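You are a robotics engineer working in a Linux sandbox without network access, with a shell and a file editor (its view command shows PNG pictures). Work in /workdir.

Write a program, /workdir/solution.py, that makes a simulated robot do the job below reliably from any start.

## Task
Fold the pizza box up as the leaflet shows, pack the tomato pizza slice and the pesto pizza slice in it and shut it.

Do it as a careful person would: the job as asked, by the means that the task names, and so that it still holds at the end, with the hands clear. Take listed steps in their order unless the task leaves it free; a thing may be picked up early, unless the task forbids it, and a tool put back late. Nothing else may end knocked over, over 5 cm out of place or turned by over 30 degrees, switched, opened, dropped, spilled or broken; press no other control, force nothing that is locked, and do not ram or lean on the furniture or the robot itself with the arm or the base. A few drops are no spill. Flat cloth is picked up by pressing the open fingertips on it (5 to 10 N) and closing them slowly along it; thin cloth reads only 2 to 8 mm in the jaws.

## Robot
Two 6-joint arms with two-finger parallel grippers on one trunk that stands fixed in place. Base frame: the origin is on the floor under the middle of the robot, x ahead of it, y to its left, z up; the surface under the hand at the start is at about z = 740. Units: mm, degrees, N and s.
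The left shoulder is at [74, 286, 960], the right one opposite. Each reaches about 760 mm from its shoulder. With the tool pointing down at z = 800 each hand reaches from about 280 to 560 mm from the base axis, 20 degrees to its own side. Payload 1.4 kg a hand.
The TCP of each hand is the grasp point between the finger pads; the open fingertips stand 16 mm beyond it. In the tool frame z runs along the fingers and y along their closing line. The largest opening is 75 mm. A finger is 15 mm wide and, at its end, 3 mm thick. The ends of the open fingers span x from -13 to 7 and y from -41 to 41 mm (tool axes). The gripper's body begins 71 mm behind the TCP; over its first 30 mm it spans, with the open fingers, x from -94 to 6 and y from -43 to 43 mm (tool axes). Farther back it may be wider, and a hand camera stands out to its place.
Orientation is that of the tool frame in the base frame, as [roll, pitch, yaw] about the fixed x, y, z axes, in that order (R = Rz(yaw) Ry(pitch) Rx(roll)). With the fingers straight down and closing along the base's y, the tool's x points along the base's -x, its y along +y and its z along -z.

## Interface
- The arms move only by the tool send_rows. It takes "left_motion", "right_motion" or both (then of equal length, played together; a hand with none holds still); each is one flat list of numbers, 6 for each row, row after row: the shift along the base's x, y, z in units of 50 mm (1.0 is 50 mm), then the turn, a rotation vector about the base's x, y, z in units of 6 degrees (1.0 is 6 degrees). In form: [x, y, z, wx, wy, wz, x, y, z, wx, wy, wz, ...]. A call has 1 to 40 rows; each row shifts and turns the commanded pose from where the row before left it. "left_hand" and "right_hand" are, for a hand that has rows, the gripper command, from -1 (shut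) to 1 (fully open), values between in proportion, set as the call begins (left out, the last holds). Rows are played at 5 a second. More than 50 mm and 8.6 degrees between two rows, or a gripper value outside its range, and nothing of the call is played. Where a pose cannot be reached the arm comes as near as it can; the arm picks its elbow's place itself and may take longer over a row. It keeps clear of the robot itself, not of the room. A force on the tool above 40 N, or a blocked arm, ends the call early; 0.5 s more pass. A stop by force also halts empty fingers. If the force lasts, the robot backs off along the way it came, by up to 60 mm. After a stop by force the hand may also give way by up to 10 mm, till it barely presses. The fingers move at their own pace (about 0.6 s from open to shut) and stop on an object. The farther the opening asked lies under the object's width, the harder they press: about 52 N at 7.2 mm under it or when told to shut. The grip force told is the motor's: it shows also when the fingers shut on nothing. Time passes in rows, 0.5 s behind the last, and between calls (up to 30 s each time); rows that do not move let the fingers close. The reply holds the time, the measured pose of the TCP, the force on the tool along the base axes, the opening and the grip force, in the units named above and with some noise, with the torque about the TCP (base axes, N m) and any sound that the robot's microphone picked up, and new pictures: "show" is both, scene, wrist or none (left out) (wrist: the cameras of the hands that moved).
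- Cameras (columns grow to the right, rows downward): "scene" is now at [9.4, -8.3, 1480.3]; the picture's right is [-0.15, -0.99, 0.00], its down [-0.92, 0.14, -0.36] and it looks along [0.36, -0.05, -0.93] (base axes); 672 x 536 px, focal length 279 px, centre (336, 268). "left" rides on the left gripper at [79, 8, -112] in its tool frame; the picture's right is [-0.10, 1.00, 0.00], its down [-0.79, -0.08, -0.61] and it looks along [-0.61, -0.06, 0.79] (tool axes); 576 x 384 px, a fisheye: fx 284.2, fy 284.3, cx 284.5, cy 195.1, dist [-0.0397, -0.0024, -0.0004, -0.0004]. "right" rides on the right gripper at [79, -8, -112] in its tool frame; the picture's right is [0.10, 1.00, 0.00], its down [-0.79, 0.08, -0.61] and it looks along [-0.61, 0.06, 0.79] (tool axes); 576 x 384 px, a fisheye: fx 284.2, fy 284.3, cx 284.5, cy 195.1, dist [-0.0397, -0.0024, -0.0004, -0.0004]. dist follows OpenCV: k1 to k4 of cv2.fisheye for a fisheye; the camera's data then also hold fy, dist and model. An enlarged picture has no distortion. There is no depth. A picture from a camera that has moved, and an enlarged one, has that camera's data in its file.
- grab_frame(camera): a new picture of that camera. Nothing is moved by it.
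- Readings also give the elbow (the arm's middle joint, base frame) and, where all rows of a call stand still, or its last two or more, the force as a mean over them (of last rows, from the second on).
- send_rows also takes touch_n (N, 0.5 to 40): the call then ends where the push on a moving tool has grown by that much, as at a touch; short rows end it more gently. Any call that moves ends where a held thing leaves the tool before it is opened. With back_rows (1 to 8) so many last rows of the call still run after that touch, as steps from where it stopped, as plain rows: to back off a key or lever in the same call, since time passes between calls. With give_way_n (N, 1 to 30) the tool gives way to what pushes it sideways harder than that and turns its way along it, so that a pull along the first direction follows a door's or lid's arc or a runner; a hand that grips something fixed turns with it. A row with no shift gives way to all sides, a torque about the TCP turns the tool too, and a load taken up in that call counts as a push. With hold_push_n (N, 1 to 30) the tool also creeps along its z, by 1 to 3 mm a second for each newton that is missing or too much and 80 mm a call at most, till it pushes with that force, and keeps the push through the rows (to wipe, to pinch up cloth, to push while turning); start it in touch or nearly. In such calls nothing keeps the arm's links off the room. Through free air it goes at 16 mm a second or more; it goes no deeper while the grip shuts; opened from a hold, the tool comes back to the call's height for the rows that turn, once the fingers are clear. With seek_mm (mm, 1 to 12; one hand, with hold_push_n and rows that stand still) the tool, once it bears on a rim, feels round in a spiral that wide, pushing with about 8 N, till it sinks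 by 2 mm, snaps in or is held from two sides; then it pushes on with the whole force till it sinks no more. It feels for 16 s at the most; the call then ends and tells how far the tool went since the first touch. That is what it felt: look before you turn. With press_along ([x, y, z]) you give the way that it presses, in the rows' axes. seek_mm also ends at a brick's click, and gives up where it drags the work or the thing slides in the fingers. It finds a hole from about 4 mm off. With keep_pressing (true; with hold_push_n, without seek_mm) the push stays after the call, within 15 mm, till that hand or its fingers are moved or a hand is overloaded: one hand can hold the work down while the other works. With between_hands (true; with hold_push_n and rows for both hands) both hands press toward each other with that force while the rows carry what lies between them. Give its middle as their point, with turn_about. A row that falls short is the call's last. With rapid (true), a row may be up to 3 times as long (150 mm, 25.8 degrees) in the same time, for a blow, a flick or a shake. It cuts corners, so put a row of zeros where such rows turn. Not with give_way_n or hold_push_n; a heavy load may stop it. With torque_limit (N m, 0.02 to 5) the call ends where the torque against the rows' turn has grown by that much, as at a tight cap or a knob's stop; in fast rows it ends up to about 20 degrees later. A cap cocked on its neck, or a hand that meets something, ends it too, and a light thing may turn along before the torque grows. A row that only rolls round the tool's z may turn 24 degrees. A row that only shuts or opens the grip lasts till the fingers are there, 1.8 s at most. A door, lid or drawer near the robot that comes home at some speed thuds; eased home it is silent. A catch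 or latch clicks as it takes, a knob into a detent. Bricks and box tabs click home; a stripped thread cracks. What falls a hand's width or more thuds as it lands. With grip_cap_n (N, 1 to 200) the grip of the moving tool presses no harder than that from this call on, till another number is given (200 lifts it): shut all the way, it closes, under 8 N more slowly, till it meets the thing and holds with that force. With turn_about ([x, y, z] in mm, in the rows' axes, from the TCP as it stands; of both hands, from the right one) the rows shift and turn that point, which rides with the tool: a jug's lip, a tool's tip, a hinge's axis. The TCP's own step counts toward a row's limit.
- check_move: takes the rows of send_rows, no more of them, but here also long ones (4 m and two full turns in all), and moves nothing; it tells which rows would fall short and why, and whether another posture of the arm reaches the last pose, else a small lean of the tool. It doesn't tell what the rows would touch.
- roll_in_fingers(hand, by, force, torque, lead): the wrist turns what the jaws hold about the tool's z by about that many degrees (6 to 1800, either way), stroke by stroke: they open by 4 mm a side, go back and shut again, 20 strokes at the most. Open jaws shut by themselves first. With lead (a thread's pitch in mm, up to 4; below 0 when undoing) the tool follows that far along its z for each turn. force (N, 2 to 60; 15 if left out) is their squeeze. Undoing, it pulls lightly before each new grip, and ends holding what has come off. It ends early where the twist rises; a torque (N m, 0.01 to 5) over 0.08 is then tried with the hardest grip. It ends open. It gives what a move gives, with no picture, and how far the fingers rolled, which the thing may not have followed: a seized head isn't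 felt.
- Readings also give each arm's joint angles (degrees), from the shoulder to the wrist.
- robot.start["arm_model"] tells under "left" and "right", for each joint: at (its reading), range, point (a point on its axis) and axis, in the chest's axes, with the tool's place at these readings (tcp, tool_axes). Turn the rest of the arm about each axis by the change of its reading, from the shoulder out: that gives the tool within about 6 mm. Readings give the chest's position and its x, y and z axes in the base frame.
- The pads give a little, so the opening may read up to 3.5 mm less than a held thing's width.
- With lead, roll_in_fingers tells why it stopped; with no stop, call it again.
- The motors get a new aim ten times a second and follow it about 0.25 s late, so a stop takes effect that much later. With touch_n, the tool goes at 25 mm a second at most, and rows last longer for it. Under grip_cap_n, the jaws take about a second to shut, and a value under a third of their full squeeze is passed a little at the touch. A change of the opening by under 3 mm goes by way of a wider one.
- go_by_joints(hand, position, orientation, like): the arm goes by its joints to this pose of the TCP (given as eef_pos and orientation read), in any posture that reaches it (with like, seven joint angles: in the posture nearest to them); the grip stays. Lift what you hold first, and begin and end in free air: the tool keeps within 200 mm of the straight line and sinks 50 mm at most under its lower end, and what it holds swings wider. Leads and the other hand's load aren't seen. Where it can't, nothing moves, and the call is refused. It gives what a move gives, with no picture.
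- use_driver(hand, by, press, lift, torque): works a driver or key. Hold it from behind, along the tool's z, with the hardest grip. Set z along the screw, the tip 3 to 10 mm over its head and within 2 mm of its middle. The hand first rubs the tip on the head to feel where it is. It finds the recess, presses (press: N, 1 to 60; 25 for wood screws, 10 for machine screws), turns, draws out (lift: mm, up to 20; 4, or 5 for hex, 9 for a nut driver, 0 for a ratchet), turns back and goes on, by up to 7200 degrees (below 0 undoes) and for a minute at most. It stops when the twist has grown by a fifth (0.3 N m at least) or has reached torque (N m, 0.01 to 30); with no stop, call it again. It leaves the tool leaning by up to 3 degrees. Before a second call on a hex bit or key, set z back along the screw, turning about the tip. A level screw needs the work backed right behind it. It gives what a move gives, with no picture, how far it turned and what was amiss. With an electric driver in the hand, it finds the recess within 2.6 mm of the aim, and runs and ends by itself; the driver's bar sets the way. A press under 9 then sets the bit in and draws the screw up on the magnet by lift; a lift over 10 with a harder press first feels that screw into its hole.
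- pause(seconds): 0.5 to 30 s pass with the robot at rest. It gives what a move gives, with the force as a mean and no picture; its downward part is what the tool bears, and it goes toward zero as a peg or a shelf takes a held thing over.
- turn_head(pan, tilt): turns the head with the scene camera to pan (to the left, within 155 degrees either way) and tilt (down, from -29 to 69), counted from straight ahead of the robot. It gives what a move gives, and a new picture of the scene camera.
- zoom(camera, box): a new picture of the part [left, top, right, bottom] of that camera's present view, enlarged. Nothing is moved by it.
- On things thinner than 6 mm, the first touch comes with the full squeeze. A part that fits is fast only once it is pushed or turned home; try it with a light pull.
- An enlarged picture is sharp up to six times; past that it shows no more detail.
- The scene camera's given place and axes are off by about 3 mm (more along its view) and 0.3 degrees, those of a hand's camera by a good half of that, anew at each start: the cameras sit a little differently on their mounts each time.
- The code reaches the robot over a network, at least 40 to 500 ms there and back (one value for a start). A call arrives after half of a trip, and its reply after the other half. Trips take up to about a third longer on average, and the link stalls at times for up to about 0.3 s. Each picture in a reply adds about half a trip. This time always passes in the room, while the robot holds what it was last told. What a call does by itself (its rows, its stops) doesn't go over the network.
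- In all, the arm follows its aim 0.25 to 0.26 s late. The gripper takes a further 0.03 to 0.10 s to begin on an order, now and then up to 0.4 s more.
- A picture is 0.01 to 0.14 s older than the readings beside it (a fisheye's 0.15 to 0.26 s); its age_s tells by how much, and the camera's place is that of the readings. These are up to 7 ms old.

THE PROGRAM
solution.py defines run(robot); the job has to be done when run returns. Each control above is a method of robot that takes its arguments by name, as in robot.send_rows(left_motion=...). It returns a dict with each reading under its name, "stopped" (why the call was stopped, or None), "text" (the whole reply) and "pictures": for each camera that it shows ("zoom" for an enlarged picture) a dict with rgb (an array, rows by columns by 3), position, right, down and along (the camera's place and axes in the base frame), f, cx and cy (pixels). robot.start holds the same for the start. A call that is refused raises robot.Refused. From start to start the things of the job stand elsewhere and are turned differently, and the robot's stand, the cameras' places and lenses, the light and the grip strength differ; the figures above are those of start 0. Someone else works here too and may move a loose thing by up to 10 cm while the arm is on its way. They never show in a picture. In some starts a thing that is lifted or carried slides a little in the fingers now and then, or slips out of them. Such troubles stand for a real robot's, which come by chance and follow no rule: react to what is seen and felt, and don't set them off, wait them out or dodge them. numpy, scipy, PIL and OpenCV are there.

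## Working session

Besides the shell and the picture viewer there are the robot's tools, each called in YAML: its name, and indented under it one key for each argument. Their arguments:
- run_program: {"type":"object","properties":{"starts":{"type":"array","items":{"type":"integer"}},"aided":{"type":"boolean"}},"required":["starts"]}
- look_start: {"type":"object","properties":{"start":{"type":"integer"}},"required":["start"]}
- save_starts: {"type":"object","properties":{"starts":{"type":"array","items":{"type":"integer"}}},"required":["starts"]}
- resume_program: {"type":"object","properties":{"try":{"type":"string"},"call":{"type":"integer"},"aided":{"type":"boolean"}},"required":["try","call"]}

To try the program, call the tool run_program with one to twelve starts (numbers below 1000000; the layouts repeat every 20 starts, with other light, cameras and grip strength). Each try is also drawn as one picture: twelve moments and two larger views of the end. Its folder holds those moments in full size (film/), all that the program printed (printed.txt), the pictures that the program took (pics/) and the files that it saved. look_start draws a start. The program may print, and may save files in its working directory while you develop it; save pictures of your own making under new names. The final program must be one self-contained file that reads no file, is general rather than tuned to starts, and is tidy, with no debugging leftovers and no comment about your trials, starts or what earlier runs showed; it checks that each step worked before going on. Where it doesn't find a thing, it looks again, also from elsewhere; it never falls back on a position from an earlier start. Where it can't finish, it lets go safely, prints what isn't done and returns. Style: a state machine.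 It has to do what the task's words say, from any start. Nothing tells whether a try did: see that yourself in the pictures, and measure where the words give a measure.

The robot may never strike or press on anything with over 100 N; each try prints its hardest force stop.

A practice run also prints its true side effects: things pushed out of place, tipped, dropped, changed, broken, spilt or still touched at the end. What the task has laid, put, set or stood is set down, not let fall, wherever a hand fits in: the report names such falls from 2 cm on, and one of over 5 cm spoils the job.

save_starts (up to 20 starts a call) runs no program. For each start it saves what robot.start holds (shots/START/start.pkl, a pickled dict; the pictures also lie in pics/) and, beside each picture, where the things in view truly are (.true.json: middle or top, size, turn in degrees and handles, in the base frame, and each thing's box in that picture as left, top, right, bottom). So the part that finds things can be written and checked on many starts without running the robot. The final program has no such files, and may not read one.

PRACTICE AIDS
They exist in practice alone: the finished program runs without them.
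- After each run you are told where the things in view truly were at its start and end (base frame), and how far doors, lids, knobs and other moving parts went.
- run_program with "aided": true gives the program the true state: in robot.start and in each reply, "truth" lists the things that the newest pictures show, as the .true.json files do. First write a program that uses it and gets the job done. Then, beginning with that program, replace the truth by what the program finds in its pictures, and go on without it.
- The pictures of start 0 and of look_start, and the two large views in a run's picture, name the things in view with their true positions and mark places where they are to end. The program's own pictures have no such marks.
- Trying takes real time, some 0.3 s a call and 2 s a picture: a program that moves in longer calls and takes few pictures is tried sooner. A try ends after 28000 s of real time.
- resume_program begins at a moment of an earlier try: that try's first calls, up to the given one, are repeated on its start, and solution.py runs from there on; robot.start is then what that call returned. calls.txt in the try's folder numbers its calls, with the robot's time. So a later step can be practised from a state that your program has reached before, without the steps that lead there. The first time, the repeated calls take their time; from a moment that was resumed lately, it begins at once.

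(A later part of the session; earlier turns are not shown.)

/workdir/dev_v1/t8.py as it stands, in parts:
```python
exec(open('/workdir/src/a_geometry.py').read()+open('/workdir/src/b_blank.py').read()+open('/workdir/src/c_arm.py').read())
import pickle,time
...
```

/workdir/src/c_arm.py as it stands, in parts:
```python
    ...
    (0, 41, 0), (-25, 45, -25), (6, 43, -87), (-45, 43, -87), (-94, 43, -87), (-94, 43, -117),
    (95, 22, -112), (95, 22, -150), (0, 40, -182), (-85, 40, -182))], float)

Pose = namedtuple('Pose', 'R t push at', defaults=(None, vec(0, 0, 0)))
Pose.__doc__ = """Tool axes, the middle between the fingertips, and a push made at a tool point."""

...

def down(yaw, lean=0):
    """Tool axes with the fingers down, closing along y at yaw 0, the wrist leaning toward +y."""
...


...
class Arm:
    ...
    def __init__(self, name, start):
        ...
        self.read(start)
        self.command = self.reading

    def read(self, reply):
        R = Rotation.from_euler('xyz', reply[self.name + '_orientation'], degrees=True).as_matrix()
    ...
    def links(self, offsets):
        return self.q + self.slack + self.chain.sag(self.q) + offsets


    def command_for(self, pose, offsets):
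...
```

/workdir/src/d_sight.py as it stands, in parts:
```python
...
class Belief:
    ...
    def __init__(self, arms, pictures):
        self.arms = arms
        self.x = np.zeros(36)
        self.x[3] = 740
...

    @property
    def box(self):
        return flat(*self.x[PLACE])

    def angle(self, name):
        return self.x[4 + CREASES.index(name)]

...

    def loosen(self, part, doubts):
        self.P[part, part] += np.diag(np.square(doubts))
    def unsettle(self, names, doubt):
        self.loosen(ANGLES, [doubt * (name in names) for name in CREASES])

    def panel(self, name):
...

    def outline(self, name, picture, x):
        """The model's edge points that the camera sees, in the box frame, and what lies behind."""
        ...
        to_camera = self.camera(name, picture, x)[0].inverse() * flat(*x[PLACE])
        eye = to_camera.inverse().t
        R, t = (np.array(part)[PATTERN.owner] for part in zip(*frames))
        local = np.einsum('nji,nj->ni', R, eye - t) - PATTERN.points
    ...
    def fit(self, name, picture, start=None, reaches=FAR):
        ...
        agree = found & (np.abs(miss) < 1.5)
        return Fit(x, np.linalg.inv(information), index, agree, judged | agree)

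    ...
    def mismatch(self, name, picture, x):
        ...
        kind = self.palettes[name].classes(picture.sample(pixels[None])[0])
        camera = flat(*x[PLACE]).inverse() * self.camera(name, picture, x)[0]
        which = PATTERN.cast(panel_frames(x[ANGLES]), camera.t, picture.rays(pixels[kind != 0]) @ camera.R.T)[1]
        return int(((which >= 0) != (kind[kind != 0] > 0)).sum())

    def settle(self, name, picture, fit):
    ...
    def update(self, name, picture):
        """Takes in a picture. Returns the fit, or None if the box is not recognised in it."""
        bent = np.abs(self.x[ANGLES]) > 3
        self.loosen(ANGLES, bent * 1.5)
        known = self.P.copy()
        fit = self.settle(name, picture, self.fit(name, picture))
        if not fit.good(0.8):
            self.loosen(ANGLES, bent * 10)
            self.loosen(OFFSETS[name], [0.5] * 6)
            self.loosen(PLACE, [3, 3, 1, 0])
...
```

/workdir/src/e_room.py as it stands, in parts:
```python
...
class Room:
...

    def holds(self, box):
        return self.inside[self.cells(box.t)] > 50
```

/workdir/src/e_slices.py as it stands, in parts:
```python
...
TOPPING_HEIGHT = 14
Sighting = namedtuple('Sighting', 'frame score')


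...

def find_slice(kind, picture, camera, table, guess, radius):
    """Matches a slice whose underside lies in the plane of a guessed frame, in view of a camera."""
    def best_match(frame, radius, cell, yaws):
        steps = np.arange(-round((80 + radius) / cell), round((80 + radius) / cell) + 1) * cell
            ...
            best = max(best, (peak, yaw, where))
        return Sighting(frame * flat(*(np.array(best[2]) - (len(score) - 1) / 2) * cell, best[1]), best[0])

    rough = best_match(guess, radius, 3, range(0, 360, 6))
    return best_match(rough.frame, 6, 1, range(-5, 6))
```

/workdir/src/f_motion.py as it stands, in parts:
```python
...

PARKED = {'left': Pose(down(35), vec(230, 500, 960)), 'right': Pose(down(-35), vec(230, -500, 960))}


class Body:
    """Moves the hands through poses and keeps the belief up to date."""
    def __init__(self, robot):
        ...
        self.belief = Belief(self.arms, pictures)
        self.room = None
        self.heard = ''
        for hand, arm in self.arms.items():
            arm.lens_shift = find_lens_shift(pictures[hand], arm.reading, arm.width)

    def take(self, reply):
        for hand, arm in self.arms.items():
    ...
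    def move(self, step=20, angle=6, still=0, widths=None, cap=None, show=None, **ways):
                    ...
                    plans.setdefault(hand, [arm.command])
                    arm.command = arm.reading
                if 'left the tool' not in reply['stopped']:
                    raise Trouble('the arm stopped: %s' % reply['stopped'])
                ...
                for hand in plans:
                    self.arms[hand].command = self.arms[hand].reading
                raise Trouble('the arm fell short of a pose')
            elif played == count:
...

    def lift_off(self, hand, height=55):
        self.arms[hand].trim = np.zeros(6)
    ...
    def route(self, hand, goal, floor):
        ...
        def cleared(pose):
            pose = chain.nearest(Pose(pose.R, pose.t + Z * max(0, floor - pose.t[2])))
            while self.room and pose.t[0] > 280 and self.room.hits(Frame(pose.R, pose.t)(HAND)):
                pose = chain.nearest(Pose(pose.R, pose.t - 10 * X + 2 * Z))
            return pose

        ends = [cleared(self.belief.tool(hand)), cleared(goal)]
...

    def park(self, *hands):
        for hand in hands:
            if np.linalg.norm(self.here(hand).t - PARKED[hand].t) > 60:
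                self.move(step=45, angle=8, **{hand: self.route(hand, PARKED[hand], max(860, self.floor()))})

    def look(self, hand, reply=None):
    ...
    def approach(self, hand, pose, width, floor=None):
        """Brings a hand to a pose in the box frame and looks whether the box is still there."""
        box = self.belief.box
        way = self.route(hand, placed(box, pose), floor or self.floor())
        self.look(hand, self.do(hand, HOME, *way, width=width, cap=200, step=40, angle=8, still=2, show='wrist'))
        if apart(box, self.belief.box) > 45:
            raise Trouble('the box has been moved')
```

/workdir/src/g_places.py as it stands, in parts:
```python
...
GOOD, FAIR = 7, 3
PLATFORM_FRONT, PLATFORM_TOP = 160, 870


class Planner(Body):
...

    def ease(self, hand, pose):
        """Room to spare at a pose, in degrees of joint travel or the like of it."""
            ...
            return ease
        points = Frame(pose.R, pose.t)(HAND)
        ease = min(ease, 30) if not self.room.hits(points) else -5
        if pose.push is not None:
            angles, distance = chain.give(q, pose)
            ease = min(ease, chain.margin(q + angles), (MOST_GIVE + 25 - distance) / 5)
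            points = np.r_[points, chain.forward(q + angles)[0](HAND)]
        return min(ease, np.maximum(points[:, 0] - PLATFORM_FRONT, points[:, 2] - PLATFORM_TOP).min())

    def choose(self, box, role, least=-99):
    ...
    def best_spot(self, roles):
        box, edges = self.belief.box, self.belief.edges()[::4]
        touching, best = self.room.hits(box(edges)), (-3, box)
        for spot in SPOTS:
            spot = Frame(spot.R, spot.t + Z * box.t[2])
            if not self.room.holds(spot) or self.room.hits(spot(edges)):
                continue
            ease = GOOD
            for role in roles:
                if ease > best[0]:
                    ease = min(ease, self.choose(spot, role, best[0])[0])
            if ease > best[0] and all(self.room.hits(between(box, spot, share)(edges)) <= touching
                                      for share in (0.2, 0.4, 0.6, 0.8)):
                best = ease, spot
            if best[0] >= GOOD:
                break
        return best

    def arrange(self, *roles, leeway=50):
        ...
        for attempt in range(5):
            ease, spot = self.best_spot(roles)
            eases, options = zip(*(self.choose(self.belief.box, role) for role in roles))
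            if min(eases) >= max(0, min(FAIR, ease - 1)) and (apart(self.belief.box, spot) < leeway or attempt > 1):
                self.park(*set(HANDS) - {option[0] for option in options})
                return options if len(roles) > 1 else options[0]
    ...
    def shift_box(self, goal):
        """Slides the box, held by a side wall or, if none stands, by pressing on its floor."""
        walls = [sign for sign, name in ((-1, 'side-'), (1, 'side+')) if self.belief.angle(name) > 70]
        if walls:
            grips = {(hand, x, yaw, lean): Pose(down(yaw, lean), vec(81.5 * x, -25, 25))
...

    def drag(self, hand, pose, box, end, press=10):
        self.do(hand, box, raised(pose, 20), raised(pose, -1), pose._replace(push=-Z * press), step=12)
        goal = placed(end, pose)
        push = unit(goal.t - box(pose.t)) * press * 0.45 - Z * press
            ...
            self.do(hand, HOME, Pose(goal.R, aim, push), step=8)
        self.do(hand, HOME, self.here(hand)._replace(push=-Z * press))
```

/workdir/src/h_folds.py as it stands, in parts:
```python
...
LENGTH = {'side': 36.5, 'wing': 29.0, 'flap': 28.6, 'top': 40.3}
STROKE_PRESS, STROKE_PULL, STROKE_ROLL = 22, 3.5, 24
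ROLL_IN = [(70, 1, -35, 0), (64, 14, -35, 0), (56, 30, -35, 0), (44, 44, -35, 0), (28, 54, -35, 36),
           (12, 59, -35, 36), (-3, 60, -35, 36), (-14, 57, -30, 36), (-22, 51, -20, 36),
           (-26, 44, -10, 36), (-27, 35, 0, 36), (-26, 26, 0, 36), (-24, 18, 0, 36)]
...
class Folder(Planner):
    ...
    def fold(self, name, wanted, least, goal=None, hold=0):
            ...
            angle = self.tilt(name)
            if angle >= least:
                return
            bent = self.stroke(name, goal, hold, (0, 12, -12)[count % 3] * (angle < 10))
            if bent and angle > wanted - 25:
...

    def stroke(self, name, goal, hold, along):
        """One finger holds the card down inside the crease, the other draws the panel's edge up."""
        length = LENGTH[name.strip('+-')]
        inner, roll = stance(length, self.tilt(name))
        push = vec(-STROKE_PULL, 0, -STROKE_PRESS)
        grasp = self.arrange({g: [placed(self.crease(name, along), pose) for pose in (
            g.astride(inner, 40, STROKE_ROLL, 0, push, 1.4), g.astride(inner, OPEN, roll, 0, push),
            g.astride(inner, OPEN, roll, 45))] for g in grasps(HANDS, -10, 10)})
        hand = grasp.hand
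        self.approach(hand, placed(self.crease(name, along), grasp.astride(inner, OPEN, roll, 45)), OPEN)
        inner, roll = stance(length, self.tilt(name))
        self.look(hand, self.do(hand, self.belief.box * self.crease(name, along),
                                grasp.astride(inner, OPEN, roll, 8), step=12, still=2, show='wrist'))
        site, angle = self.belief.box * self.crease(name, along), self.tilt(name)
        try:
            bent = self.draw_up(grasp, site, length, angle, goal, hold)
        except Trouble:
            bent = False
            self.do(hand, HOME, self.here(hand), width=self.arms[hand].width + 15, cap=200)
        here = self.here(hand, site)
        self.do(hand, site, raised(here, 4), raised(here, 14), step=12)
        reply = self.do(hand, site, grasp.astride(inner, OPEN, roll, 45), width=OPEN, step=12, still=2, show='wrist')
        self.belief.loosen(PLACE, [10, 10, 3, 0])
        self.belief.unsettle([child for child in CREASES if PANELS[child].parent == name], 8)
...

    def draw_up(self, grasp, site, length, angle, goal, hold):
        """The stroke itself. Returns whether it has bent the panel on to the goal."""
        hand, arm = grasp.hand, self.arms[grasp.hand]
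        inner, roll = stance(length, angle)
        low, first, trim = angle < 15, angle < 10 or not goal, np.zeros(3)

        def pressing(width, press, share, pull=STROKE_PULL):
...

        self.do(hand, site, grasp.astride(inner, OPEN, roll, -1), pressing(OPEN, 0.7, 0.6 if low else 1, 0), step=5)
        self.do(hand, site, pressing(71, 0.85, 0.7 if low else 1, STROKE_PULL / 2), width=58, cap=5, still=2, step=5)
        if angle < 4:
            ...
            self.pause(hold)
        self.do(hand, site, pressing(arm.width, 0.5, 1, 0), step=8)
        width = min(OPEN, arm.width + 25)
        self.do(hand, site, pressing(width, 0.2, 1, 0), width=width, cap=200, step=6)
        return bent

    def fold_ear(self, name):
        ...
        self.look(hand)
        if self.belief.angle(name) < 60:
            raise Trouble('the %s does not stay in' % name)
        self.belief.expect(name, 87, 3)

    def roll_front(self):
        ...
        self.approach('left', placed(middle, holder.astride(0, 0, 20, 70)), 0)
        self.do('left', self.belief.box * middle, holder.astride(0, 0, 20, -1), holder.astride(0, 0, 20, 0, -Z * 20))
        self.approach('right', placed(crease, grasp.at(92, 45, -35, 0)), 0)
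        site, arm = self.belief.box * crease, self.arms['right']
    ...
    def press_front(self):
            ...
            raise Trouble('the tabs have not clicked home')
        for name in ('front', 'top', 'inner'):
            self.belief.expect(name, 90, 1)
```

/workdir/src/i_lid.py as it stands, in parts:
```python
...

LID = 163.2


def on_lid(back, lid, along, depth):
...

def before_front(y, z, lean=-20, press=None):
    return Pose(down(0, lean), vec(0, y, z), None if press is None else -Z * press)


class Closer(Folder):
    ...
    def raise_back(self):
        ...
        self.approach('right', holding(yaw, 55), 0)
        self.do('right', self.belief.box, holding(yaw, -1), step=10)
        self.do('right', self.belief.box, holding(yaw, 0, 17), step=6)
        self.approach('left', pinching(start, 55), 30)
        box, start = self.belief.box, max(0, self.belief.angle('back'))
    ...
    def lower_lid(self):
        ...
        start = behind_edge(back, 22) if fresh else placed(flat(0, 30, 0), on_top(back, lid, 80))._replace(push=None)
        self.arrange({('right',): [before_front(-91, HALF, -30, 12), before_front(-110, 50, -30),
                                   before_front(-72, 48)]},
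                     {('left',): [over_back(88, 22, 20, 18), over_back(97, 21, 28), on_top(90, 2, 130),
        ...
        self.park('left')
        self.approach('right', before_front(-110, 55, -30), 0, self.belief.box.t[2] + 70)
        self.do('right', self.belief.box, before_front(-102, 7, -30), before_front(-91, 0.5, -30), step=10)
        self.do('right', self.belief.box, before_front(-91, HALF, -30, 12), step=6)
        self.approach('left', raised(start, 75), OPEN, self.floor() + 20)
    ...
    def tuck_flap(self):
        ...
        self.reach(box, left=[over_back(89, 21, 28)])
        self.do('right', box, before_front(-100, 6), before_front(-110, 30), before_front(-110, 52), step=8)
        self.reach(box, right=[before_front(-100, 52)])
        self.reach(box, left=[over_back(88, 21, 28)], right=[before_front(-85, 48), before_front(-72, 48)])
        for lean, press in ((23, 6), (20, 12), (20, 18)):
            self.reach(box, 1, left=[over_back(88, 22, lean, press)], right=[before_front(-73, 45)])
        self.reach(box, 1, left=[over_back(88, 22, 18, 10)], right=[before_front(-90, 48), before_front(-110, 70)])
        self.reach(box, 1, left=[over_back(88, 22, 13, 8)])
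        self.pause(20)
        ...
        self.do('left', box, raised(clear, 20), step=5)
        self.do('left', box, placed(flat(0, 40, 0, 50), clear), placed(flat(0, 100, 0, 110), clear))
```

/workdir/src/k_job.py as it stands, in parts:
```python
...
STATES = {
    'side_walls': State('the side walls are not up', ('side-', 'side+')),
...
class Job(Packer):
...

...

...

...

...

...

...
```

View /tmp/a.png

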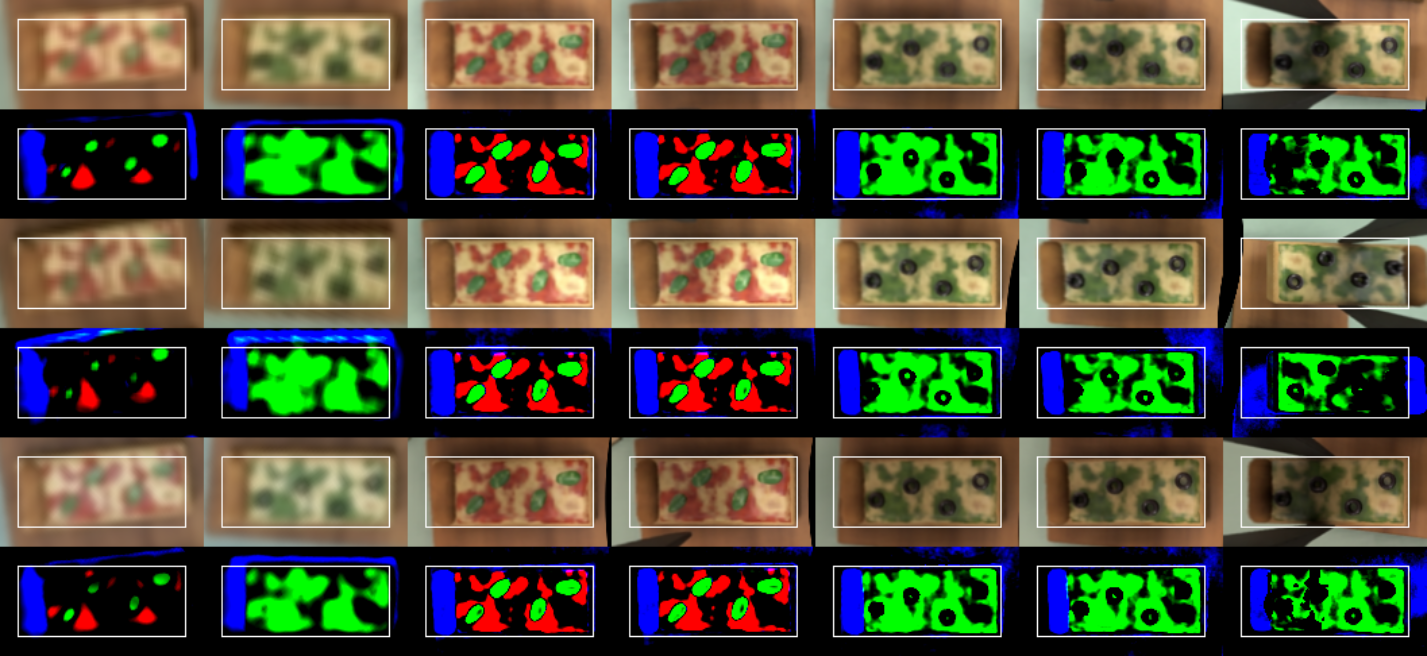

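```bash
cd /workdir; ls runs | tail -12 | tr '\n' ' '; tail -12 runs/066_start6/log.txt | cut -c1-220; cp -r src src_v2; python3 - <<'E'
def sub(f,*pairs):
    s=open('src/'+f).read()
    for a,b in zip(pairs[::2],pairs[1::2]):
        assert s.count(a)==1,(f,s.count(a),a)
        s=s.replace(a,b)
    open('src/'+f,'w').write(s)
sub('c_arm.py',
"""    (95, 22, -112), (95, 22, -150), (0, 40, -182), (-85, 40, -182))], float)
""","""    (95, 22, -112), (95, 22, -150), (0, 40, -182), (-85, 40, -182))], float)
FINGERS = HAND[:, 2] > -50
GRIPPER = (HAND[:, 2] > -120) & (HAND[:, 0] < 50)
""",
"""def down(yaw, lean=0):""","""def off_platform(tool):
    \"\"\"How far a hand keeps from the platform that carries the robot's trunk.\"\"\"
    points = Frame(tool.R, tool.t)(HAND)
    return np.maximum(points[:, 0] - np.where(GRIPPER, 182, 160), points[:, 2] - np.where(GRIPPER, 905, 870)).min()


def down(yaw, lean=0):""",
"""        self.command = self.reading

""","""        self.command, self.adrift = self.reading, False

""",
"""        return self.q + self.slack + self.chain.sag(self.q) + offsets

""","""        return self.q + self.slack + self.chain.sag(self.q) + offsets
""")
sub('d_sight.py',
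"""        self.arms = arms
        self.x = np.zeros(36)""","""        self.arms, self.room, self.finished = arms, None, set()
        self.x = np.zeros(36)""",
"""    def loosen(self, part, doubts):""","""    def finish(self, name, angle=None):
        \"\"\"Takes a crease to be folded for good.\"\"\"
        self.expect(name, self.angle(name) if angle is None else angle, 1.5)
        self.finished.add(name)

    def loosen(self, part, doubts):""",
"""        self.loosen(ANGLES, [doubt * (name in names) for name in CREASES])
""","""        self.loosen(ANGLES, [doubt * (name in names and name not in self.finished) for name in CREASES])
""",
"""    def outline(self, name, picture, x):""","""    def over_table(self, eye, rays):
        \"\"\"Which rays end on the bare table.\"\"\"
        ground = eye + rays * (self.x[3] - eye[2]) / np.minimum(rays[:, 2:], -1e-6)
        return self.room.bare(ground) if self.room else np.ones(len(rays), bool)

    def outline(self, name, picture, x):""",
"""        return Fit(x, np.linalg.inv(information), index, agree, judged | agree)""",
"""        eye = to_camera.inverse().t
        return Fit(x, np.linalg.inv(information), index, agree, judged & self.over_table(eye, points - eye) | agree)""",
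"""        camera = flat(*x[PLACE]).inverse() * self.camera(name, picture, x)[0]
        which = PATTERN.cast(panel_frames(x[ANGLES]), camera.t, picture.rays(pixels[kind != 0]) @ camera.R.T)[1]
        return int(((which >= 0) != (kind[kind != 0] > 0)).sum())
""","""        camera, box = self.camera(name, picture, x)[0], flat(*x[PLACE])
        rays = picture.rays(pixels) @ camera.R.T
        used = (kind != 0) & self.over_table(camera.t, rays)
        which = PATTERN.cast(panel_frames(x[ANGLES]), box.inverse()(camera.t), rays[used] @ box.R)[1]
        return int(((which >= 0) != (kind[used] > 0)).sum())

    def decide(self, name, picture, guesses):
        \"\"\"Starts from the one of several guesses at some creases that best matches a picture.\"\"\"
        def misfit(guess):
            x = self.x.copy()
            x[[ANGLES.start + CREASES.index(crease) for crease in guess]] = list(guess.values())
            return self.mismatch(name, picture, x)

        for crease, angle in min(guesses, key=misfit).items():
            self.expect(crease, angle, 8)
""",
"""        bent = np.abs(self.x[ANGLES]) > 3
        self.loosen(ANGLES, bent * 1.5)
""","""        bent = [crease for crease in CREASES if abs(self.angle(crease)) > 3 and name != 'scene']
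        self.unsettle(bent, 1.5)
""",
"""            self.loosen(ANGLES, bent * 10)
""","""            self.unsettle(bent, 10)
""")
sub('e_room.py',
"""    def holds(self, box):
        return self.inside[self.cells(box.t)] > 50""","""    def bare(self, points):
        return (self.inside[self.cells(points)] > 5) & (self.heights[self.cells(points)] == 0)

    def margin(self, box):
        \"\"\"How far the middle of the box is from the table's edge.\"\"\"
        return self.inside[self.cells(box.t)]""")
sub('e_slices.py',
"""def find_slice(kind, picture, camera, table, guess, radius):
    \"\"\"Matches a slice whose underside lies in the plane of a guessed frame, in view of a camera.\"\"\"
""","""def find_slice(kind, picture, camera, guess, radius, yaws=range(0, 360, 6)):
    \"\"\"The frame of a slice whose underside lies in the plane of a guessed frame, or None.\"\"\"
    table = table_chroma(picture)

""",
"""        return Sighting(frame * flat(*(np.array(best[2]) - (len(score) - 1) / 2) * cell, best[1]), best[0])

    rough = best_match(guess, radius, 3, range(0, 360, 6))
    return best_match(rough.frame, 6, 1, range(-5, 6))""",
"""        return frame * flat(*(np.array(best[2]) - (len(score) - 1) / 2) * cell, best[1]), best[0]

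    found, score = best_match(best_match(guess, radius, 3, yaws)[0], 6, 1, range(-5, 6))
    return found if score > LEAST_SCORE[kind] else None""",
"""Sighting = namedtuple('Sighting', 'frame score')
""","""LEAST_SCORE = {'tomato': 0.15, 'pesto': 0.25}
""")
sub('f_motion.py',
"""PARKED = {'left': Pose(down(35), vec(230, 500, 960)), 'right': Pose(down(-35), vec(230, -500, 960))}
""","""PARKED = {'left': Pose(down(35), vec(230, 500, 960)), 'right': Pose(down(-35), vec(230, -500, 960))}
HEAD_VIEWS = ((0, 62), (-25, 60), (20, 62))
LOOKOUTS = {'right': Pose(down(0), vec(370, -180, 930)), 'left': Pose(down(0), vec(370, 180, 930))}
""",
"""        self.room = None
        self.heard = ''
""","""        self.heard = ''
""",
"""    def take(self, reply):""","""    @property
    def room(self):
        return self.belief.room

    def take(self, reply):""",
"""                    arm.command = arm.reading
                if""","""                    arm.command, arm.adrift = arm.reading, True
                if""",
"""                    self.arms[hand].command = self.arms[hand].reading
""","""                    self.arms[hand].command, self.arms[hand].adrift = self.arms[hand].reading, True
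""",
"""    def lift_off(self, hand, height=55):""","""    def press_down(self, hand, site, pose, force):
        \"\"\"Sets the fingertips down gently at a pose and presses there.\"\"\"
        self.do(hand, site, raised(pose, 9), step=12)
        self.do(hand, site, raised(pose, -2), pose._replace(push=-Z * force), step=5)

    def lift_off(self, hand, height=55):""",
"""                pose = chain.nearest(Pose(pose.R, pose.t - 10 * X + 2 * Z))
            return pose
""","""                pose = chain.nearest(Pose(pose.R, pose.t - 10 * X + 2 * Z))
            return Pose(pose.R, pose.t + X * max(0, -off_platform(pose)))
""",
"""            pose = chain.nearest(Pose(pose.R, pose.t + Z * max(0, floor - pose.t[2])))
""","""            pose = chain.nearest(raised(pose, max(0, floor - pose.t[2])))
""",
"""    def park(self, *hands):
        for hand in hands:
            if np.linalg.norm(self.here(hand).t - PARKED[hand].t) > 60:
                self.move(step=45, angle=8, **{hand: self.route(hand, PARKED[hand], max(860, self.floor()))})
""","""    def travel(self, hand, goal, floor=None, **options):
        \"\"\"Takes a hand through free air to a pose; after a stop its command is first set anew.\"\"\"
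        arm = self.arms[hand]
        if arm.adrift:
            self.take(self.robot.go_by_joints(
                hand=hand, position=arm.command(-TIP).tolist(), like=np.insert(arm.q, 2, 0).tolist(),
                orientation=Rotation.from_matrix(arm.command.R).as_euler('xyz', degrees=True).tolist()))
            arm.adrift = False
        return self.do(hand, HOME, *self.route(hand, goal, floor or self.floor()), step=40, angle=8, **options)

    def park(self, *hands):
        for hand in hands:
            if np.linalg.norm(self.here(hand).t - PARKED[hand].t) > 60:
                self.travel(hand, PARKED[hand], max(860, self.floor()))

    def views(self, zoom=False):
        \"\"\"Pictures of the table from the head and then from each hand, for as long as they are wanted.\"\"\"
        self.park(*HANDS)
        for pan, tilt in HEAD_VIEWS:
            picture = Picture(self.take(self.robot.turn_head(pan=pan, tilt=tilt))['pictures']['scene'])
            if zoom:
                box = np.r_[picture.centre - picture.size / 4, picture.centre + picture.size / 4]
                picture = Picture(self.robot.zoom(camera='scene', box=box.astype(int).tolist())['pictures']['zoom'])
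            yield 'scene', picture
        for hand, lookout in LOOKOUTS.items():
            yield hand, Picture(self.travel(hand, lookout, 900, still=2, show='wrist')['pictures'][hand])
            self.park(hand)
""",
"""        way = self.route(hand, placed(box, pose), floor or self.floor())
        self.look(hand, self.do(hand, HOME, *way, width=width, cap=200, step=40, angle=8, still=2, show='wrist'))
""","""        self.look(hand, self.travel(hand, placed(box, pose), floor, width=width, cap=200, still=2, show='wrist'))
""")
sub('g_places.py',
"""PLATFORM_FRONT, PLATFORM_TOP = 160, 870
""","",
"""    def ease(self, hand, pose):""","""    def ease(self, hand, pose, parts=slice(None)):""",
"""        points = Frame(pose.R, pose.t)(HAND)
        ease = min(ease, 30) if not self.room.hits(points) else -5
        if pose.push is not None:
            angles, distance = chain.give(q, pose)
            ease = min(ease, chain.margin(q + angles), (MOST_GIVE + 25 - distance) / 5)
            points = np.r_[points, chain.forward(q + angles)[0](HAND)]
        return min(ease, np.maximum(points[:, 0] - PLATFORM_FRONT, points[:, 2] - PLATFORM_TOP).min())
""","""        if self.room.hits(Frame(pose.R, pose.t)(HAND[parts])):
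            return -5
        if pose.push is not None:
            angles, distance = chain.give(q, pose)
            ease = min(ease, chain.margin(q + angles), (MOST_GIVE + 25 - distance) / 5,
                       off_platform(chain.forward(q + angles)[0]))
        return min(ease, off_platform(pose))
""",
"""        box, edges = self.belief.box, self.belief.edges()[::4]
        touching, best = self.room.hits(box(edges)), (-3, box)
        for spot in SPOTS:
            spot = Frame(spot.R, spot.t + Z * box.t[2])
            if not self.room.holds(spot) or self.room.hits(spot(edges)):
                continue
            ease = GOOD
            for role in roles:
                if ease > best[0]:
                    ease = min(ease, self.choose(spot, role, best[0])[0])
            if ease > best[0] and all(self.room.hits(between(box, spot, share)(edges)) <= touching
                                      for share in (0.2, 0.4, 0.6, 0.8)):
                best = ease, spot
            if best[0] >= GOOD:
                break
        return best
""","""        \"\"\"The place for the box that best serves some roles, and their ease there.\"\"\"
        box, edges = self.belief.box, self.belief.edges()[::4]
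        touching, best, worth = self.room.hits(box(edges)), (-3, box), -5
        for spot in SPOTS:
            bar = worth + apart(spot, flat(*HANDY)) / 60
            if bar >= GOOD:
                break
            spot = Frame(spot.R, spot.t + Z * box.t[2])
            ease = min(GOOD, (self.room.margin(spot) - 80) / 6)
            if ease <= bar or self.room.hits(spot(edges)):
                continue
            for role in roles:
                if ease > bar:
                    ease = min(ease, self.choose(spot, role, bar)[0])
            if ease > bar and all(self.room.hits(between(box, spot, share)(edges)) <= touching
                                  for share in (0.2, 0.4, 0.6, 0.8)):
                best, worth = (ease, spot), worth + ease - bar
        return best

    def walls(self):
        return [sign for sign, name in ((-1, 'side-'), (1, 'side+')) if self.belief.angle(name) > 70]
""",
"""            ease, spot = self.best_spot(roles)
            eases, options = zip(*(self.choose(self.belief.box, role) for role in roles))
            if min(eases) >= max(0, min(FAIR, ease - 1)) and (apart(self.belief.box, spot) < leeway or attempt > 1):
""","""            box = self.belief.box
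            eases, options = zip(*(self.choose(box, role) for role in roles))
            ease, spot = self.best_spot(roles) if self.walls() or min(eases) < FAIR else (FAIR, box)
            if min(eases) >= max(0, min(FAIR, ease - 1)) and (apart(box, spot) < leeway or attempt > 1):
""",
"""        walls = [sign for sign, name in ((-1, 'side-'), (1, 'side+')) if self.belief.angle(name) > 70]
        if walls:""","""        walls = self.walls()
        if walls:""",
"""    def drag(self, hand, pose, box, end, press=10):
        self.do(hand, box, raised(pose, 20), raised(pose, -1), pose._replace(push=-Z * press), step=12)
""","""    def drag(self, hand, pose, box, end, press=16):
        self.press_down(hand, box, pose, press)
""",
"""        self.do(hand, HOME, self.here(hand)._replace(push=-Z * press))""","""        self.do(hand, HOME, self.here(hand)._replace(push=-Z * press), step=8)""")
sub('h_folds.py',
"""    def stroke(self, name, goal, hold, along):
        \"\"\"One finger holds the card down inside the crease, the other draws the panel's edge up.\"\"\"
        length = LENGTH[name.strip('+-')]
        inner, roll = stance(length, self.tilt(name))
        push = vec(-STROKE_PULL, 0, -STROKE_PRESS)
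        grasp = self.arrange({g: [placed(self.crease(name, along), pose) for pose in (
            g.astride(inner, 40, STROKE_ROLL, 0, push, 1.4), g.astride(inner, OPEN, roll, 0, push),
            g.astride(inner, OPEN, roll, 45))] for g in grasps(HANDS, -10, 10)})
        hand = grasp.hand
        self.approach(hand, placed(self.crease(name, along), grasp.astride(inner, OPEN, roll, 45)), OPEN)
        inner, roll = stance(length, self.tilt(name))
        self.look(hand, self.do(hand, self.belief.box * self.crease(name, along),
                                grasp.astride(inner, OPEN, roll, 8), step=12, still=2, show='wrist'))
        site, angle = self.belief.box * self.crease(name, along), self.tilt(name)
        try:
            bent = self.draw_up(grasp, site, length, angle, goal, hold)
        except Trouble:
            bent = False
            self.do(hand, HOME, self.here(hand), width=self.arms[hand].width + 15, cap=200)
        here = self.here(hand, site)
        self.do(hand, site, raised(here, 4), raised(here, 14), step=12)
        reply = self.do(hand, site, grasp.astride(inner, OPEN, roll, 45), width=OPEN, step=12, still=2, show='wrist')
""","""    def stance(self, name):
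        return stance(LENGTH[name.strip('+-')], self.tilt(name))

    def stroke_role(self, name, along=0):
        inner, roll = self.stance(name)
        push, crease = vec(-STROKE_PULL, 0, -STROKE_PRESS), self.crease(name, along)
        return {g: [placed(crease, pose) for pose in (
            g.astride(inner, 40, STROKE_ROLL, 0, push, 1.4), g.astride(inner, OPEN, roll, 0, push),
            g.astride(inner + SPARE, OPEN, roll, 8), g.astride(inner + SPARE, OPEN, roll, 45))]
            for g in grasps(HANDS, -10, 10)}

    def stroke(self, name, goal, hold, along):
        \"\"\"One finger holds the card down inside the crease, the other draws the panel's edge up.\"\"\"
        def hover(height):
            inner, roll = self.stance(name)
            return placed(self.crease(name, along), grasp.astride(inner + SPARE, OPEN, roll, height))

        grasp = self.arrange(self.stroke_role(name, along))
        hand = grasp.hand
        self.approach(hand, hover(45), OPEN)
        self.look(hand, self.do(hand, self.belief.box, hover(8), step=12, still=2, show='wrist'))
        angle = self.tilt(name)
        try:
            bent = self.draw_up(name, grasp, self.belief.box * self.crease(name, along), goal, hold)
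        except Trouble:
            bent = False
            self.do(hand, HOME, self.here(hand), width=self.arms[hand].width + 15, cap=200)
        here = self.here(hand)
        self.do(hand, HOME, raised(here, 4), raised(here, 14), step=12)
        reply = self.do(hand, self.belief.box, hover(45), width=OPEN, step=12, still=2, show='wrist')
""",
"""    def draw_up(self, grasp, site, length, angle, goal, hold):""","""    def draw_up(self, name, grasp, site, goal, hold):""",
"""        inner, roll = stance(length, angle)
        low, first, trim = angle < 15, angle < 10 or not goal, np.zeros(3)
""","""        length, angle, (inner, roll) = LENGTH[name.strip('+-')], self.tilt(name), self.stance(name)
        low, first, trim = angle < 15, angle < 10 or not goal, np.zeros(3)
""",
"""        self.do(hand, site, grasp.astride(inner, OPEN, roll, -1), pressing(OPEN, 0.7, 0.6 if low else 1, 0), step=5)
""","""        way_down = [grasp.astride(inner + SPARE, OPEN, roll, 4)]
        inner += SPARE * (angle < 10)
        way_down += [grasp.astride(inner, OPEN, roll, height) for height in (3, -1)]
        self.do(hand, site, *way_down, pressing(OPEN, 0.7, 0.6 if low else 1, 0), step=5)
""",
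"""        self.do(hand, site, pressing(arm.width, 0.5, 1, 0), step=8)
        width = min(OPEN, arm.width + 25)
        self.do(hand, site, pressing(width, 0.2, 1, 0), width=width, cap=200, step=6)
""","""        width = min(OPEN, arm.width + 25)
        self.do(hand, site, pressing(width, 0.4, 1, 0), pressing(width, 0.2, 1, 0), width=width, cap=200, step=8)
""",
"""STROKE_PRESS, STROKE_PULL, STROKE_ROLL = 22, 3.5, 24
""","""STROKE_PRESS, STROKE_PULL, STROKE_ROLL = 22, 3.5, 24
SPARE = 5
""",
"""            if angle >= least:
                return
""","""            if angle >= least:
                return
""",
"""            raise Trouble('the %s does not stay in' % name)
        self.belief.expect(name, 87, 3)
""","""            raise Trouble('the %s does not stay in' % name)
        self.belief.finish(name, 87)
""",
"""        self.do('left', self.belief.box * middle, holder.astride(0, 0, 20, -1), holder.astride(0, 0, 20, 0, -Z * 20))
""","""        self.press_down('left', self.belief.box * middle, holder.astride(0, 0, 20), 20)
""",
"""        for name in ('front', 'top', 'inner'):
            self.belief.expect(name, 90, 1)
""","""        for name in ('front', 'top', 'inner', 'side-', 'side+'):
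            self.belief.finish(name, 89)
""")
sub('i_lid.py',
"""def before_front(y, z, lean=-20, press=None):
    return Pose(down(0, lean), vec(0, y, z), None if press is None else -Z * press)
""","""def before_front(y, z, press=None):
    return Pose(down(0, -30), vec(0, y, z), None if press is None else -Z * press)
""",
"""        self.do('right', self.belief.box, holding(yaw, -1), step=10)
        self.do('right', self.belief.box, holding(yaw, 0, 17), step=6)
""","""        self.press_down('right', self.belief.box, holding(yaw, 0), 17)
""",
"""[before_front(-91, HALF, -30, 12), before_front(-110, 50, -30),
                                   before_front(-72, 48)]},""","""[before_front(-91, HALF, 12), before_front(-112, 52), before_front(-64, 44)]},""",
"""before_front(-110, 55, -30), 0,""","""before_front(-112, 55), 0,""",
"""before_front(-102, 7, -30), before_front(-91, 0.5, -30), step=10)""","""before_front(-102, 7), before_front(-91, 0.5), step=10)""",
"""before_front(-91, HALF, -30, 12), step=6)""","""before_front(-91, HALF, 12), step=6)""",
"""before_front(-110, 30), before_front(-110, 52), step=8)
        self.reach(box, right=[before_front(-100, 52)])
        self.reach(box, left=[over_back(88, 21, 28)], right=[before_front(-85, 48), before_front(-72, 48)])
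        for lean, press in ((23, 6), (20, 12), (20, 18)):
            self.reach(box, 1, left=[over_back(88, 22, lean, press)], right=[before_front(-73, 45)])
        self.reach(box, 1, left=[over_back(88, 22, 18, 10)], right=[before_front(-90, 48), before_front(-110, 70)])
""","""before_front(-112, 30), before_front(-112, 51), step=8)
        self.reach(box, right=[before_front(-104, 51)])
        self.reach(box, left=[over_back(88, 21, 28)], right=[before_front(-85, 49), before_front(-64, 45)])
        for lean, press in ((23, 6), (20, 12), (20, 18)):
            self.reach(box, 1, left=[over_back(88, 22, lean, press)], right=[before_front(-64, 44)])
        self.do('right', box, *(before_front(y, z, 0) for y, z in ((-75, 45), (-88, 48), (-100, 56))), step=1.5)
        self.reach(box, 1, left=[over_back(88, 22, 18, 10)], right=[before_front(-112, 70)])
""",
"""        self.do('left', box, placed(flat(0, 40, 0, 50), clear), placed(flat(0, 100, 0, 110), clear))
""","""        self.do('left', box, placed(flat(0, 40, 0, 50), clear), placed(flat(0, 100, 0, 110), clear))
        self.belief.loosen(PLACE, [8, 8, 2, 0])

    def check_lid(self):
        \"\"\"Looks whether the lid stays down with its front edge at the front wall.\"\"\"
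        reply = self.move(still=15, show='wrist', left=[])
        self.belief.finished.discard('flap')
        self.belief.decide('left', Picture(reply['pictures']['left']), LID_GUESSES)
        self.look('left', reply)
        _, y, z = on_lid(self.belief.angle('back'), self.belief.angle('lid'), LID, 0)
        if y > -62 or z > 56:
            raise Trouble('the lid has not stayed shut')
""",
"""LID = 163.2
""","""LID = 163.2
LID_GUESSES = [dict(back=back, lid=lid, flap=flap) for back, lid, flap in ((88, 91, 88), (78, 85, 60), (53, 54, 48))]
""")
E
cat > src/j_pack.py <<'E'
# --------------------------------------------------------------------------- packing

SLICE_CORNERS = np.array([(x, y, 0) for x in (-62.5, 62.5) for y in (-26, 26)])
BOARD_HEIGHT, CARRY_HEIGHT, SLICE_GRIP = 12, 50, 12


class Hold(namedtuple('Hold', 'hand flip pitch heading')):
    """Jaws across the middle of a slice, and the way the slice is to lie in the box."""

    def at(self, height):
        """The hand's pose in the slice's frame."""
        return Pose(turn(Y, self.pitch) @ down(self.flip), vec(-3, 0, height + 6 * abs(sin(self.pitch))))


HOLDS = [Hold(hand, flip, pitch, heading) for pitch in (0, -12, 12, -24, 24) for hand in HANDS[::-1]
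         for flip in (0, 180) for heading in (-90, 90) if pitch * heading < 1500]


class Packer(Closer):
    """Finds the slices and lays them side by side in the box."""

    def __init__(self, robot):
        super().__init__(robot)
        self.slices, self.held = {}, None

    def sight(self, kind, name, picture, guess, radius, **options):
        return find_slice(kind, picture, self.belief.camera(name, picture, self.belief.x)[0], guess, radius, **options)

    def find_slices(self):
        self.slices = {}
        middle = flat(430, -50, 0, self.belief.box.t[2] + BOARD_HEIGHT)
        for name, picture in self.views(zoom=True):
            for kind in SLICES:
                self.slices[kind] = self.slices.get(kind) or self.sight(kind, name, picture, middle, 420)
            if all(self.slices.values()):
                return
        raise Trouble('a slice is not found')

    def in_box(self, kind):
        return np.abs(self.belief.box.inverse()(self.slices[kind].t)[:2]).max() < 70

    def packed(self, kind):
        """Whether a slice lies in its own half of the box, clear of the lid's wings and flap."""
        x, y, _ = (self.belief.box.inverse() * self.slices[kind])(SLICE_CORNERS).T
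        x = x * np.sign(x.mean())
        return x.min() > 2 and x.max() < 72 and y.min() > -70 and y.max() < 77

    def follow_slice(self, kind, hand, reply, radius):
        """Takes a slice's place from a hand's picture. Returns how far off it was expected."""
        guess = self.slices[kind]
        level = self.belief.box.t[2] + (2 * HALF if self.in_box(kind) else BOARD_HEIGHT)
        guess = Frame(guess.R, vec(*guess.t[:2], level))
        found = self.sight(kind, hand, Picture(reply['pictures'][hand]), guess, radius)
        if found is None:
            raise Trouble('the %s slice is not where it was' % kind)
        self.slices[kind] = found
        return apart(guess, found)

    def slot(self, kind, hold):
        """A slice's place in the box frame: the half that the other slice leaves free."""
        other, = set(SLICES) - {kind}
        side = -np.sign(self.belief.box.inverse()(self.slices[other].t)[0]) if self.in_box(other) else 1
        return flat(36 * side, 2, hold.heading, 2 * HALF)

    def carry_way(self, start, end):
        """Poses of a hand on a low way from over one place to over another."""
        height = self.belief.box.t[2] + CARRY_HEIGHT
        return [Pose(R, vec(*t[:2], max(height, t[2]))) for R, t in (between(start, end, i / 4) for i in range(5))]

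    def choose_hold(self, kind):
        """The hand and posture that reach both the slice and its slot."""
        def picking(hold):
            box = self.belief.box
            poses = [placed(self.slices[kind], hold.at(height)) for height in (2, 70)]
            way = self.carry_way(poses[0], placed(box * self.slot(kind, hold), hold.at(2)))
            rolls = [self.arms[hold.hand].chain.inverse(pose)[0][5] for pose in way]
            ease = min(self.ease(hold.hand, pose, ~FINGERS) for pose in poses + way[1:3])
            return min(ease, GOOD) if np.abs(np.diff(rolls)).max() < 90 else -99

        eases = {hold: picking(hold) for hold in HOLDS}
        bar = max(0, max(eases.values()) - 2)
        role = {hold: [placed(self.slot(kind, hold), hold.at(height)) for height in (2, 70)]
                for hold in HOLDS if eases[hold] >= bar}
        if not role:
            raise Trouble('the %s slice is out of reach' % kind)
        box, inside = self.belief.box, [name for name in SLICES if self.in_box(name)]
        hold = self.arrange(role, leeway=math.inf)
        for name in inside:
            self.slices[name] = self.belief.box * box.inverse() * self.slices[name]
        return hold

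    def hover_over(self, kind):
        """Brings a hand over a slice, following it if it has been moved."""
        for _ in range(4):
            hold = self.choose_hold(kind)
            reply = self.travel(hold.hand, placed(self.slices[kind], hold.at(70)), self.floor(),
                                width=66 if self.in_box(kind) else OPEN, cap=200, still=2, show='wrist')
            if self.in_box(kind):
                self.look(hold.hand, reply)
            if self.follow_slice(kind, hold.hand, reply, 130) < 45:
                return hold
        raise Trouble('the %s slice keeps moving' % kind)

    def check_grip(self, kind, hand):
        if not 42 < self.arms[hand].width < 60:
            self.held = None
            raise Trouble('the %s slice is not in the fingers' % kind)

    def pick(self, kind, hold):
        hand, level = hold.hand, self.belief.box.t[2]
        self.follow_slice(kind, hand, self.do(hand, self.slices[kind], hold.at(30), step=12, still=2, show='wrist'), 25)
        site = self.slices[kind]
        self.reach(site, 2, **{hand: [hold.at(24)]})
        self.do(hand, site, hold.at(level - site.t[2]), step=4)
        site = Frame(site.R, site.t + Z * np.clip(self.here(hand, site).t[2] - hold.at(0).t[2], -BOARD_HEIGHT, 25))
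        self.arms[hand].trim = np.zeros(6)
        self.do(hand, site, hold.at(2.5), step=6)
        self.do(hand, site, hold.at(2.5), width=0, cap=SLICE_GRIP, still=7)
        self.held = hand, self.here(hand)
        self.check_grip(kind, hand)
        self.slices[kind] = site

    def lay_in(self, kind, hold):
        hand, grip = hold.hand, Frame(*hold.at(2)[:2])

        def over_slot(height):
            return raised(placed(self.belief.box * self.slot(kind, hold), Pose(*grip)), height)

        way = self.carry_way(self.here(hand), over_slot(0))
        self.do(hand, HOME, way[0], step=8)
        self.check_grip(kind, hand)
        for _ in range(3):
            reply = self.do(hand, HOME, *way[1:], step=16, angle=5, still=2, show='wrist')
            self.check_grip(kind, hand)
            box, tool = self.belief.box, self.belief.tool(hand)
            found = self.sight(kind, hand, Picture(reply['pictures'][hand]), tool * grip.inverse(), 30, yaws=[0])
            if found:
                grip = Frame(grip.R, vec(found.inverse()(tool.t)[0], *grip.t[1:]))
            self.look(hand, reply)
            if apart(box, self.belief.box) < 20:
                break
            way = self.carry_way(self.here(hand), over_slot(0))
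        self.reach(HOME, 2, **{hand: [over_slot(CARRY_HEIGHT - 5)]})
        self.check_grip(kind, hand)
        self.do(hand, HOME, over_slot(12), step=8)
        self.held = hand, over_slot(0)
        self.slices[kind] = self.belief.box * self.slot(kind, hold)
        self.set_down()

    def set_down(self):
        """Lowers the slice in the fingers to where it was last meant to lie, and lets go."""
        (hand, pose), self.held = self.held, None
        if np.linalg.norm((self.here(hand).t - pose.t)[:2]) > 15:
            self.do(hand, HOME, *self.carry_way(self.here(hand), pose), step=16, angle=5)
        self.do(hand, HOME, raised(pose, -6), step=4)
        self.do(hand, HOME, self.here(hand), width=62, cap=200, still=2)
        self.lift_off(hand, 70)

    def pack(self, kind):
        """Packs a slice, unless it lies packed. Returns the last picture of the box."""
        for _ in range(3):
            hold = self.hover_over(kind)
            if self.packed(kind):
                return
            self.pick(kind, hold)
            self.lay_in(kind, hold)
        raise Trouble('the %s slice does not lie well in the box' % kind)
E
python3 - <<'E'
s=open('/workdir/src/k_job.py').read()
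a=s.index('EARS =');b=s.index('State = ')
s=s[:a]+"SIDES = ('side-', 'side+')\nEARS = ('back ear-', 'back ear+', 'front ear-', 'front ear+')\n"+s[b:]
def sub(*pairs):
    global s
    for a,b in zip(pairs[::2],pairs[1::2]):
        assert s.count(a)==1,(s.count(a),a)
        s=s.replace(a,b)
sub("State('the side walls are not up', ('side-', 'side+'))","State('the side walls are not up', SIDES)",
"'slices': State(","'packing': State(",
"""    def let_go(self):
""","""    def let_go(self):
        if self.held:
            self.set_down()
""",
s[s.index("        self.park(*HANDS)\n        for pan"):s.index("        raise Trouble('the box is not found')")],
"""        scene = None
        for name, picture in self.views():
            scene = picture if name == 'scene' else scene
            if self.room and self.belief.update(name, picture) or self.belief.find(name, picture, HANDY):
                self.belief.room = Room(self.belief, scene)
                return self.pending
""",
"""        for name in ('side-', 'side+'):
            self.fold(name, wanted=89, least=83, goal=148, hold=20)
""","""        for name in sorted(SIDES, key=lambda side: -self.choose(self.belief.box, self.stroke_role(side))[0]):
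            self.fold(name, wanted=89, least=83, goal=148, hold=20)
""",
"""            if self.belief.angle(name) < 60:
""","""            if name not in self.belief.finished:
""",
"""            self.fold(name, wanted=96, least=89, goal=162, hold=8)
        self.fold('flap', wanted=57, least=49, goal=105)
""","""            self.fold(name, wanted=96, least=89, goal=162, hold=8)
        self.fold('flap', wanted=57, least=49, goal=105)
""",
"""        return 'slices'

    def slices(self):
        return 'shut'
""","""        return 'packing'

    def packing(self):
        self.find_slices()
        for kind in sorted(SLICES, key=self.in_box, reverse=True):
            self.pack(kind)
        return 'shut'
""",
s[s.index("        self.belief.expect('back', 88, 16)"):s.index("        self.park(*HANDS)\n        return 'done'")],
"        self.check_lid()\n")
open('/workdir/src/k_job.py','w').write(s)
s=open('/workdir/src/h_folds.py').read()
sub("""            if angle >= least:
                return
""","""            if name in self.belief.finished or angle >= least:
                return self.belief.finish(name) if goal else None
""")
open('/workdir/src/h_folds.py','w').write(s)
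E
```

```text
067_start2 067_start3 067_start4 067_start5 067_start7 067_start8 067_start9 068_start1 068_start2 068_start6 068_start7 069_start6    ready 517 2 {'r': array([ 1.2, -0.9, -1. ])} FL [-0.3 -2.2 -4.3] FR [-0.6  1.  -0.9] T(347,101,0,-1,0) back=91 be+=90 be-=90 flap=59 lid=76
   push 520 2 {'l': array([-1.8, -0.1,  0. ]), 'r': array([-1.7, -1.2, -4. ])} FL [-0.2 -2.9 -4.6] FR [-0.6  3.5  1.2] T(347,102,0,-2,0) back=89 be+=89 be-=89 flap=102 lid=76
   lower 521 0 {'l': array([-3.1, -1. ,  1. ]), 'r': array([-1.5,  0. , -2.4])} FL [ -0.5  -2.8 -14.3] FR [-0.7  3.4  1.6] T(347,102,0,-2,0) back=91 be+=90 be-=90 flap=104 lid=76
   lower 522 0 {'l': array([ -2.1,   8.1, -11.2]), 'r': array([-1. ,  9.1,  2.4])} FL [ -0.6  -0.1 -12. ] FR [-0.3  2.2 -0.8] T(346,106,0,-2,0) back=88 be+=91 be-=92 flap=85 lid=95
   lower 523 0 {'l': array([ -3.1,   7.3, -11.7]), 'r': array([-0.6,  9.5,  2.4])} FL [ -0.7   1.  -18. ] FR [-0.3  2.  -0.6] T(346,106,0,-2,0) back=87 be+=90 be-=91 flap=84 lid=95
   out 524 0 {'l': array([-3.7,  6.2, -8.8]), 'r': array([ 1.2, 19.8,  4.7])} FL [ -0.7  -0.8 -11.4] FR [-0.1  0.4  0.4] T(346,106,0,-2,0) back=87 be+=90 be-=91 flap=84 lid=95
   home 525 0 {'l': array([-2.7,  9.2, -2.9])} FL [ -0.6  -1.5 -12.6] FR [-0.2  0.5  0.3] T(346,106,0,-2,0) back=88 be+=90 be-=89 flap=85 lid=94
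   off 527 in [ 1.4 30.9 42. ] w 74.9 g 0.1 roll -87 F [ 0.   0.4 -1.4] |1| T(346,107,0,-2,0) back=87 be+=89 be-=89 flap=84 lid=95 lag [0 0 1 0 1 0] 3mm
   off 528 in [ 1.3 31.9 62. ] w 74.9 g 0.1 roll -88 F [ 0.1  0.1 -2. ] |1| T(346,107,0,-2,0) back=87 be+=89 be-=89 flap=84 lid=95 lag [ 0 -1  1 -1  1  1] 2mm
   off 529 in [  0.5 131.3 153.8] w 74.9 g 0.0 roll -88 F [ 0.  -0.2 -1.7] |1| T(346,107,0,-2,0) back=87 be+=89 flap=84 lid=95 lag [ 0 -1  1 -1  0  0] 2mm
   later 531 in [  1.  131.5 154. ] w 74.9 g 0.1 roll -88 F [-0.1 -0.3 -2.2] |1| T(346,107,0,-2,0) back=87 be+=89 flap=84 lid=95 lag [ 0 -1  1 -1  0  0] 3mm
== checkpoint end call 531
```

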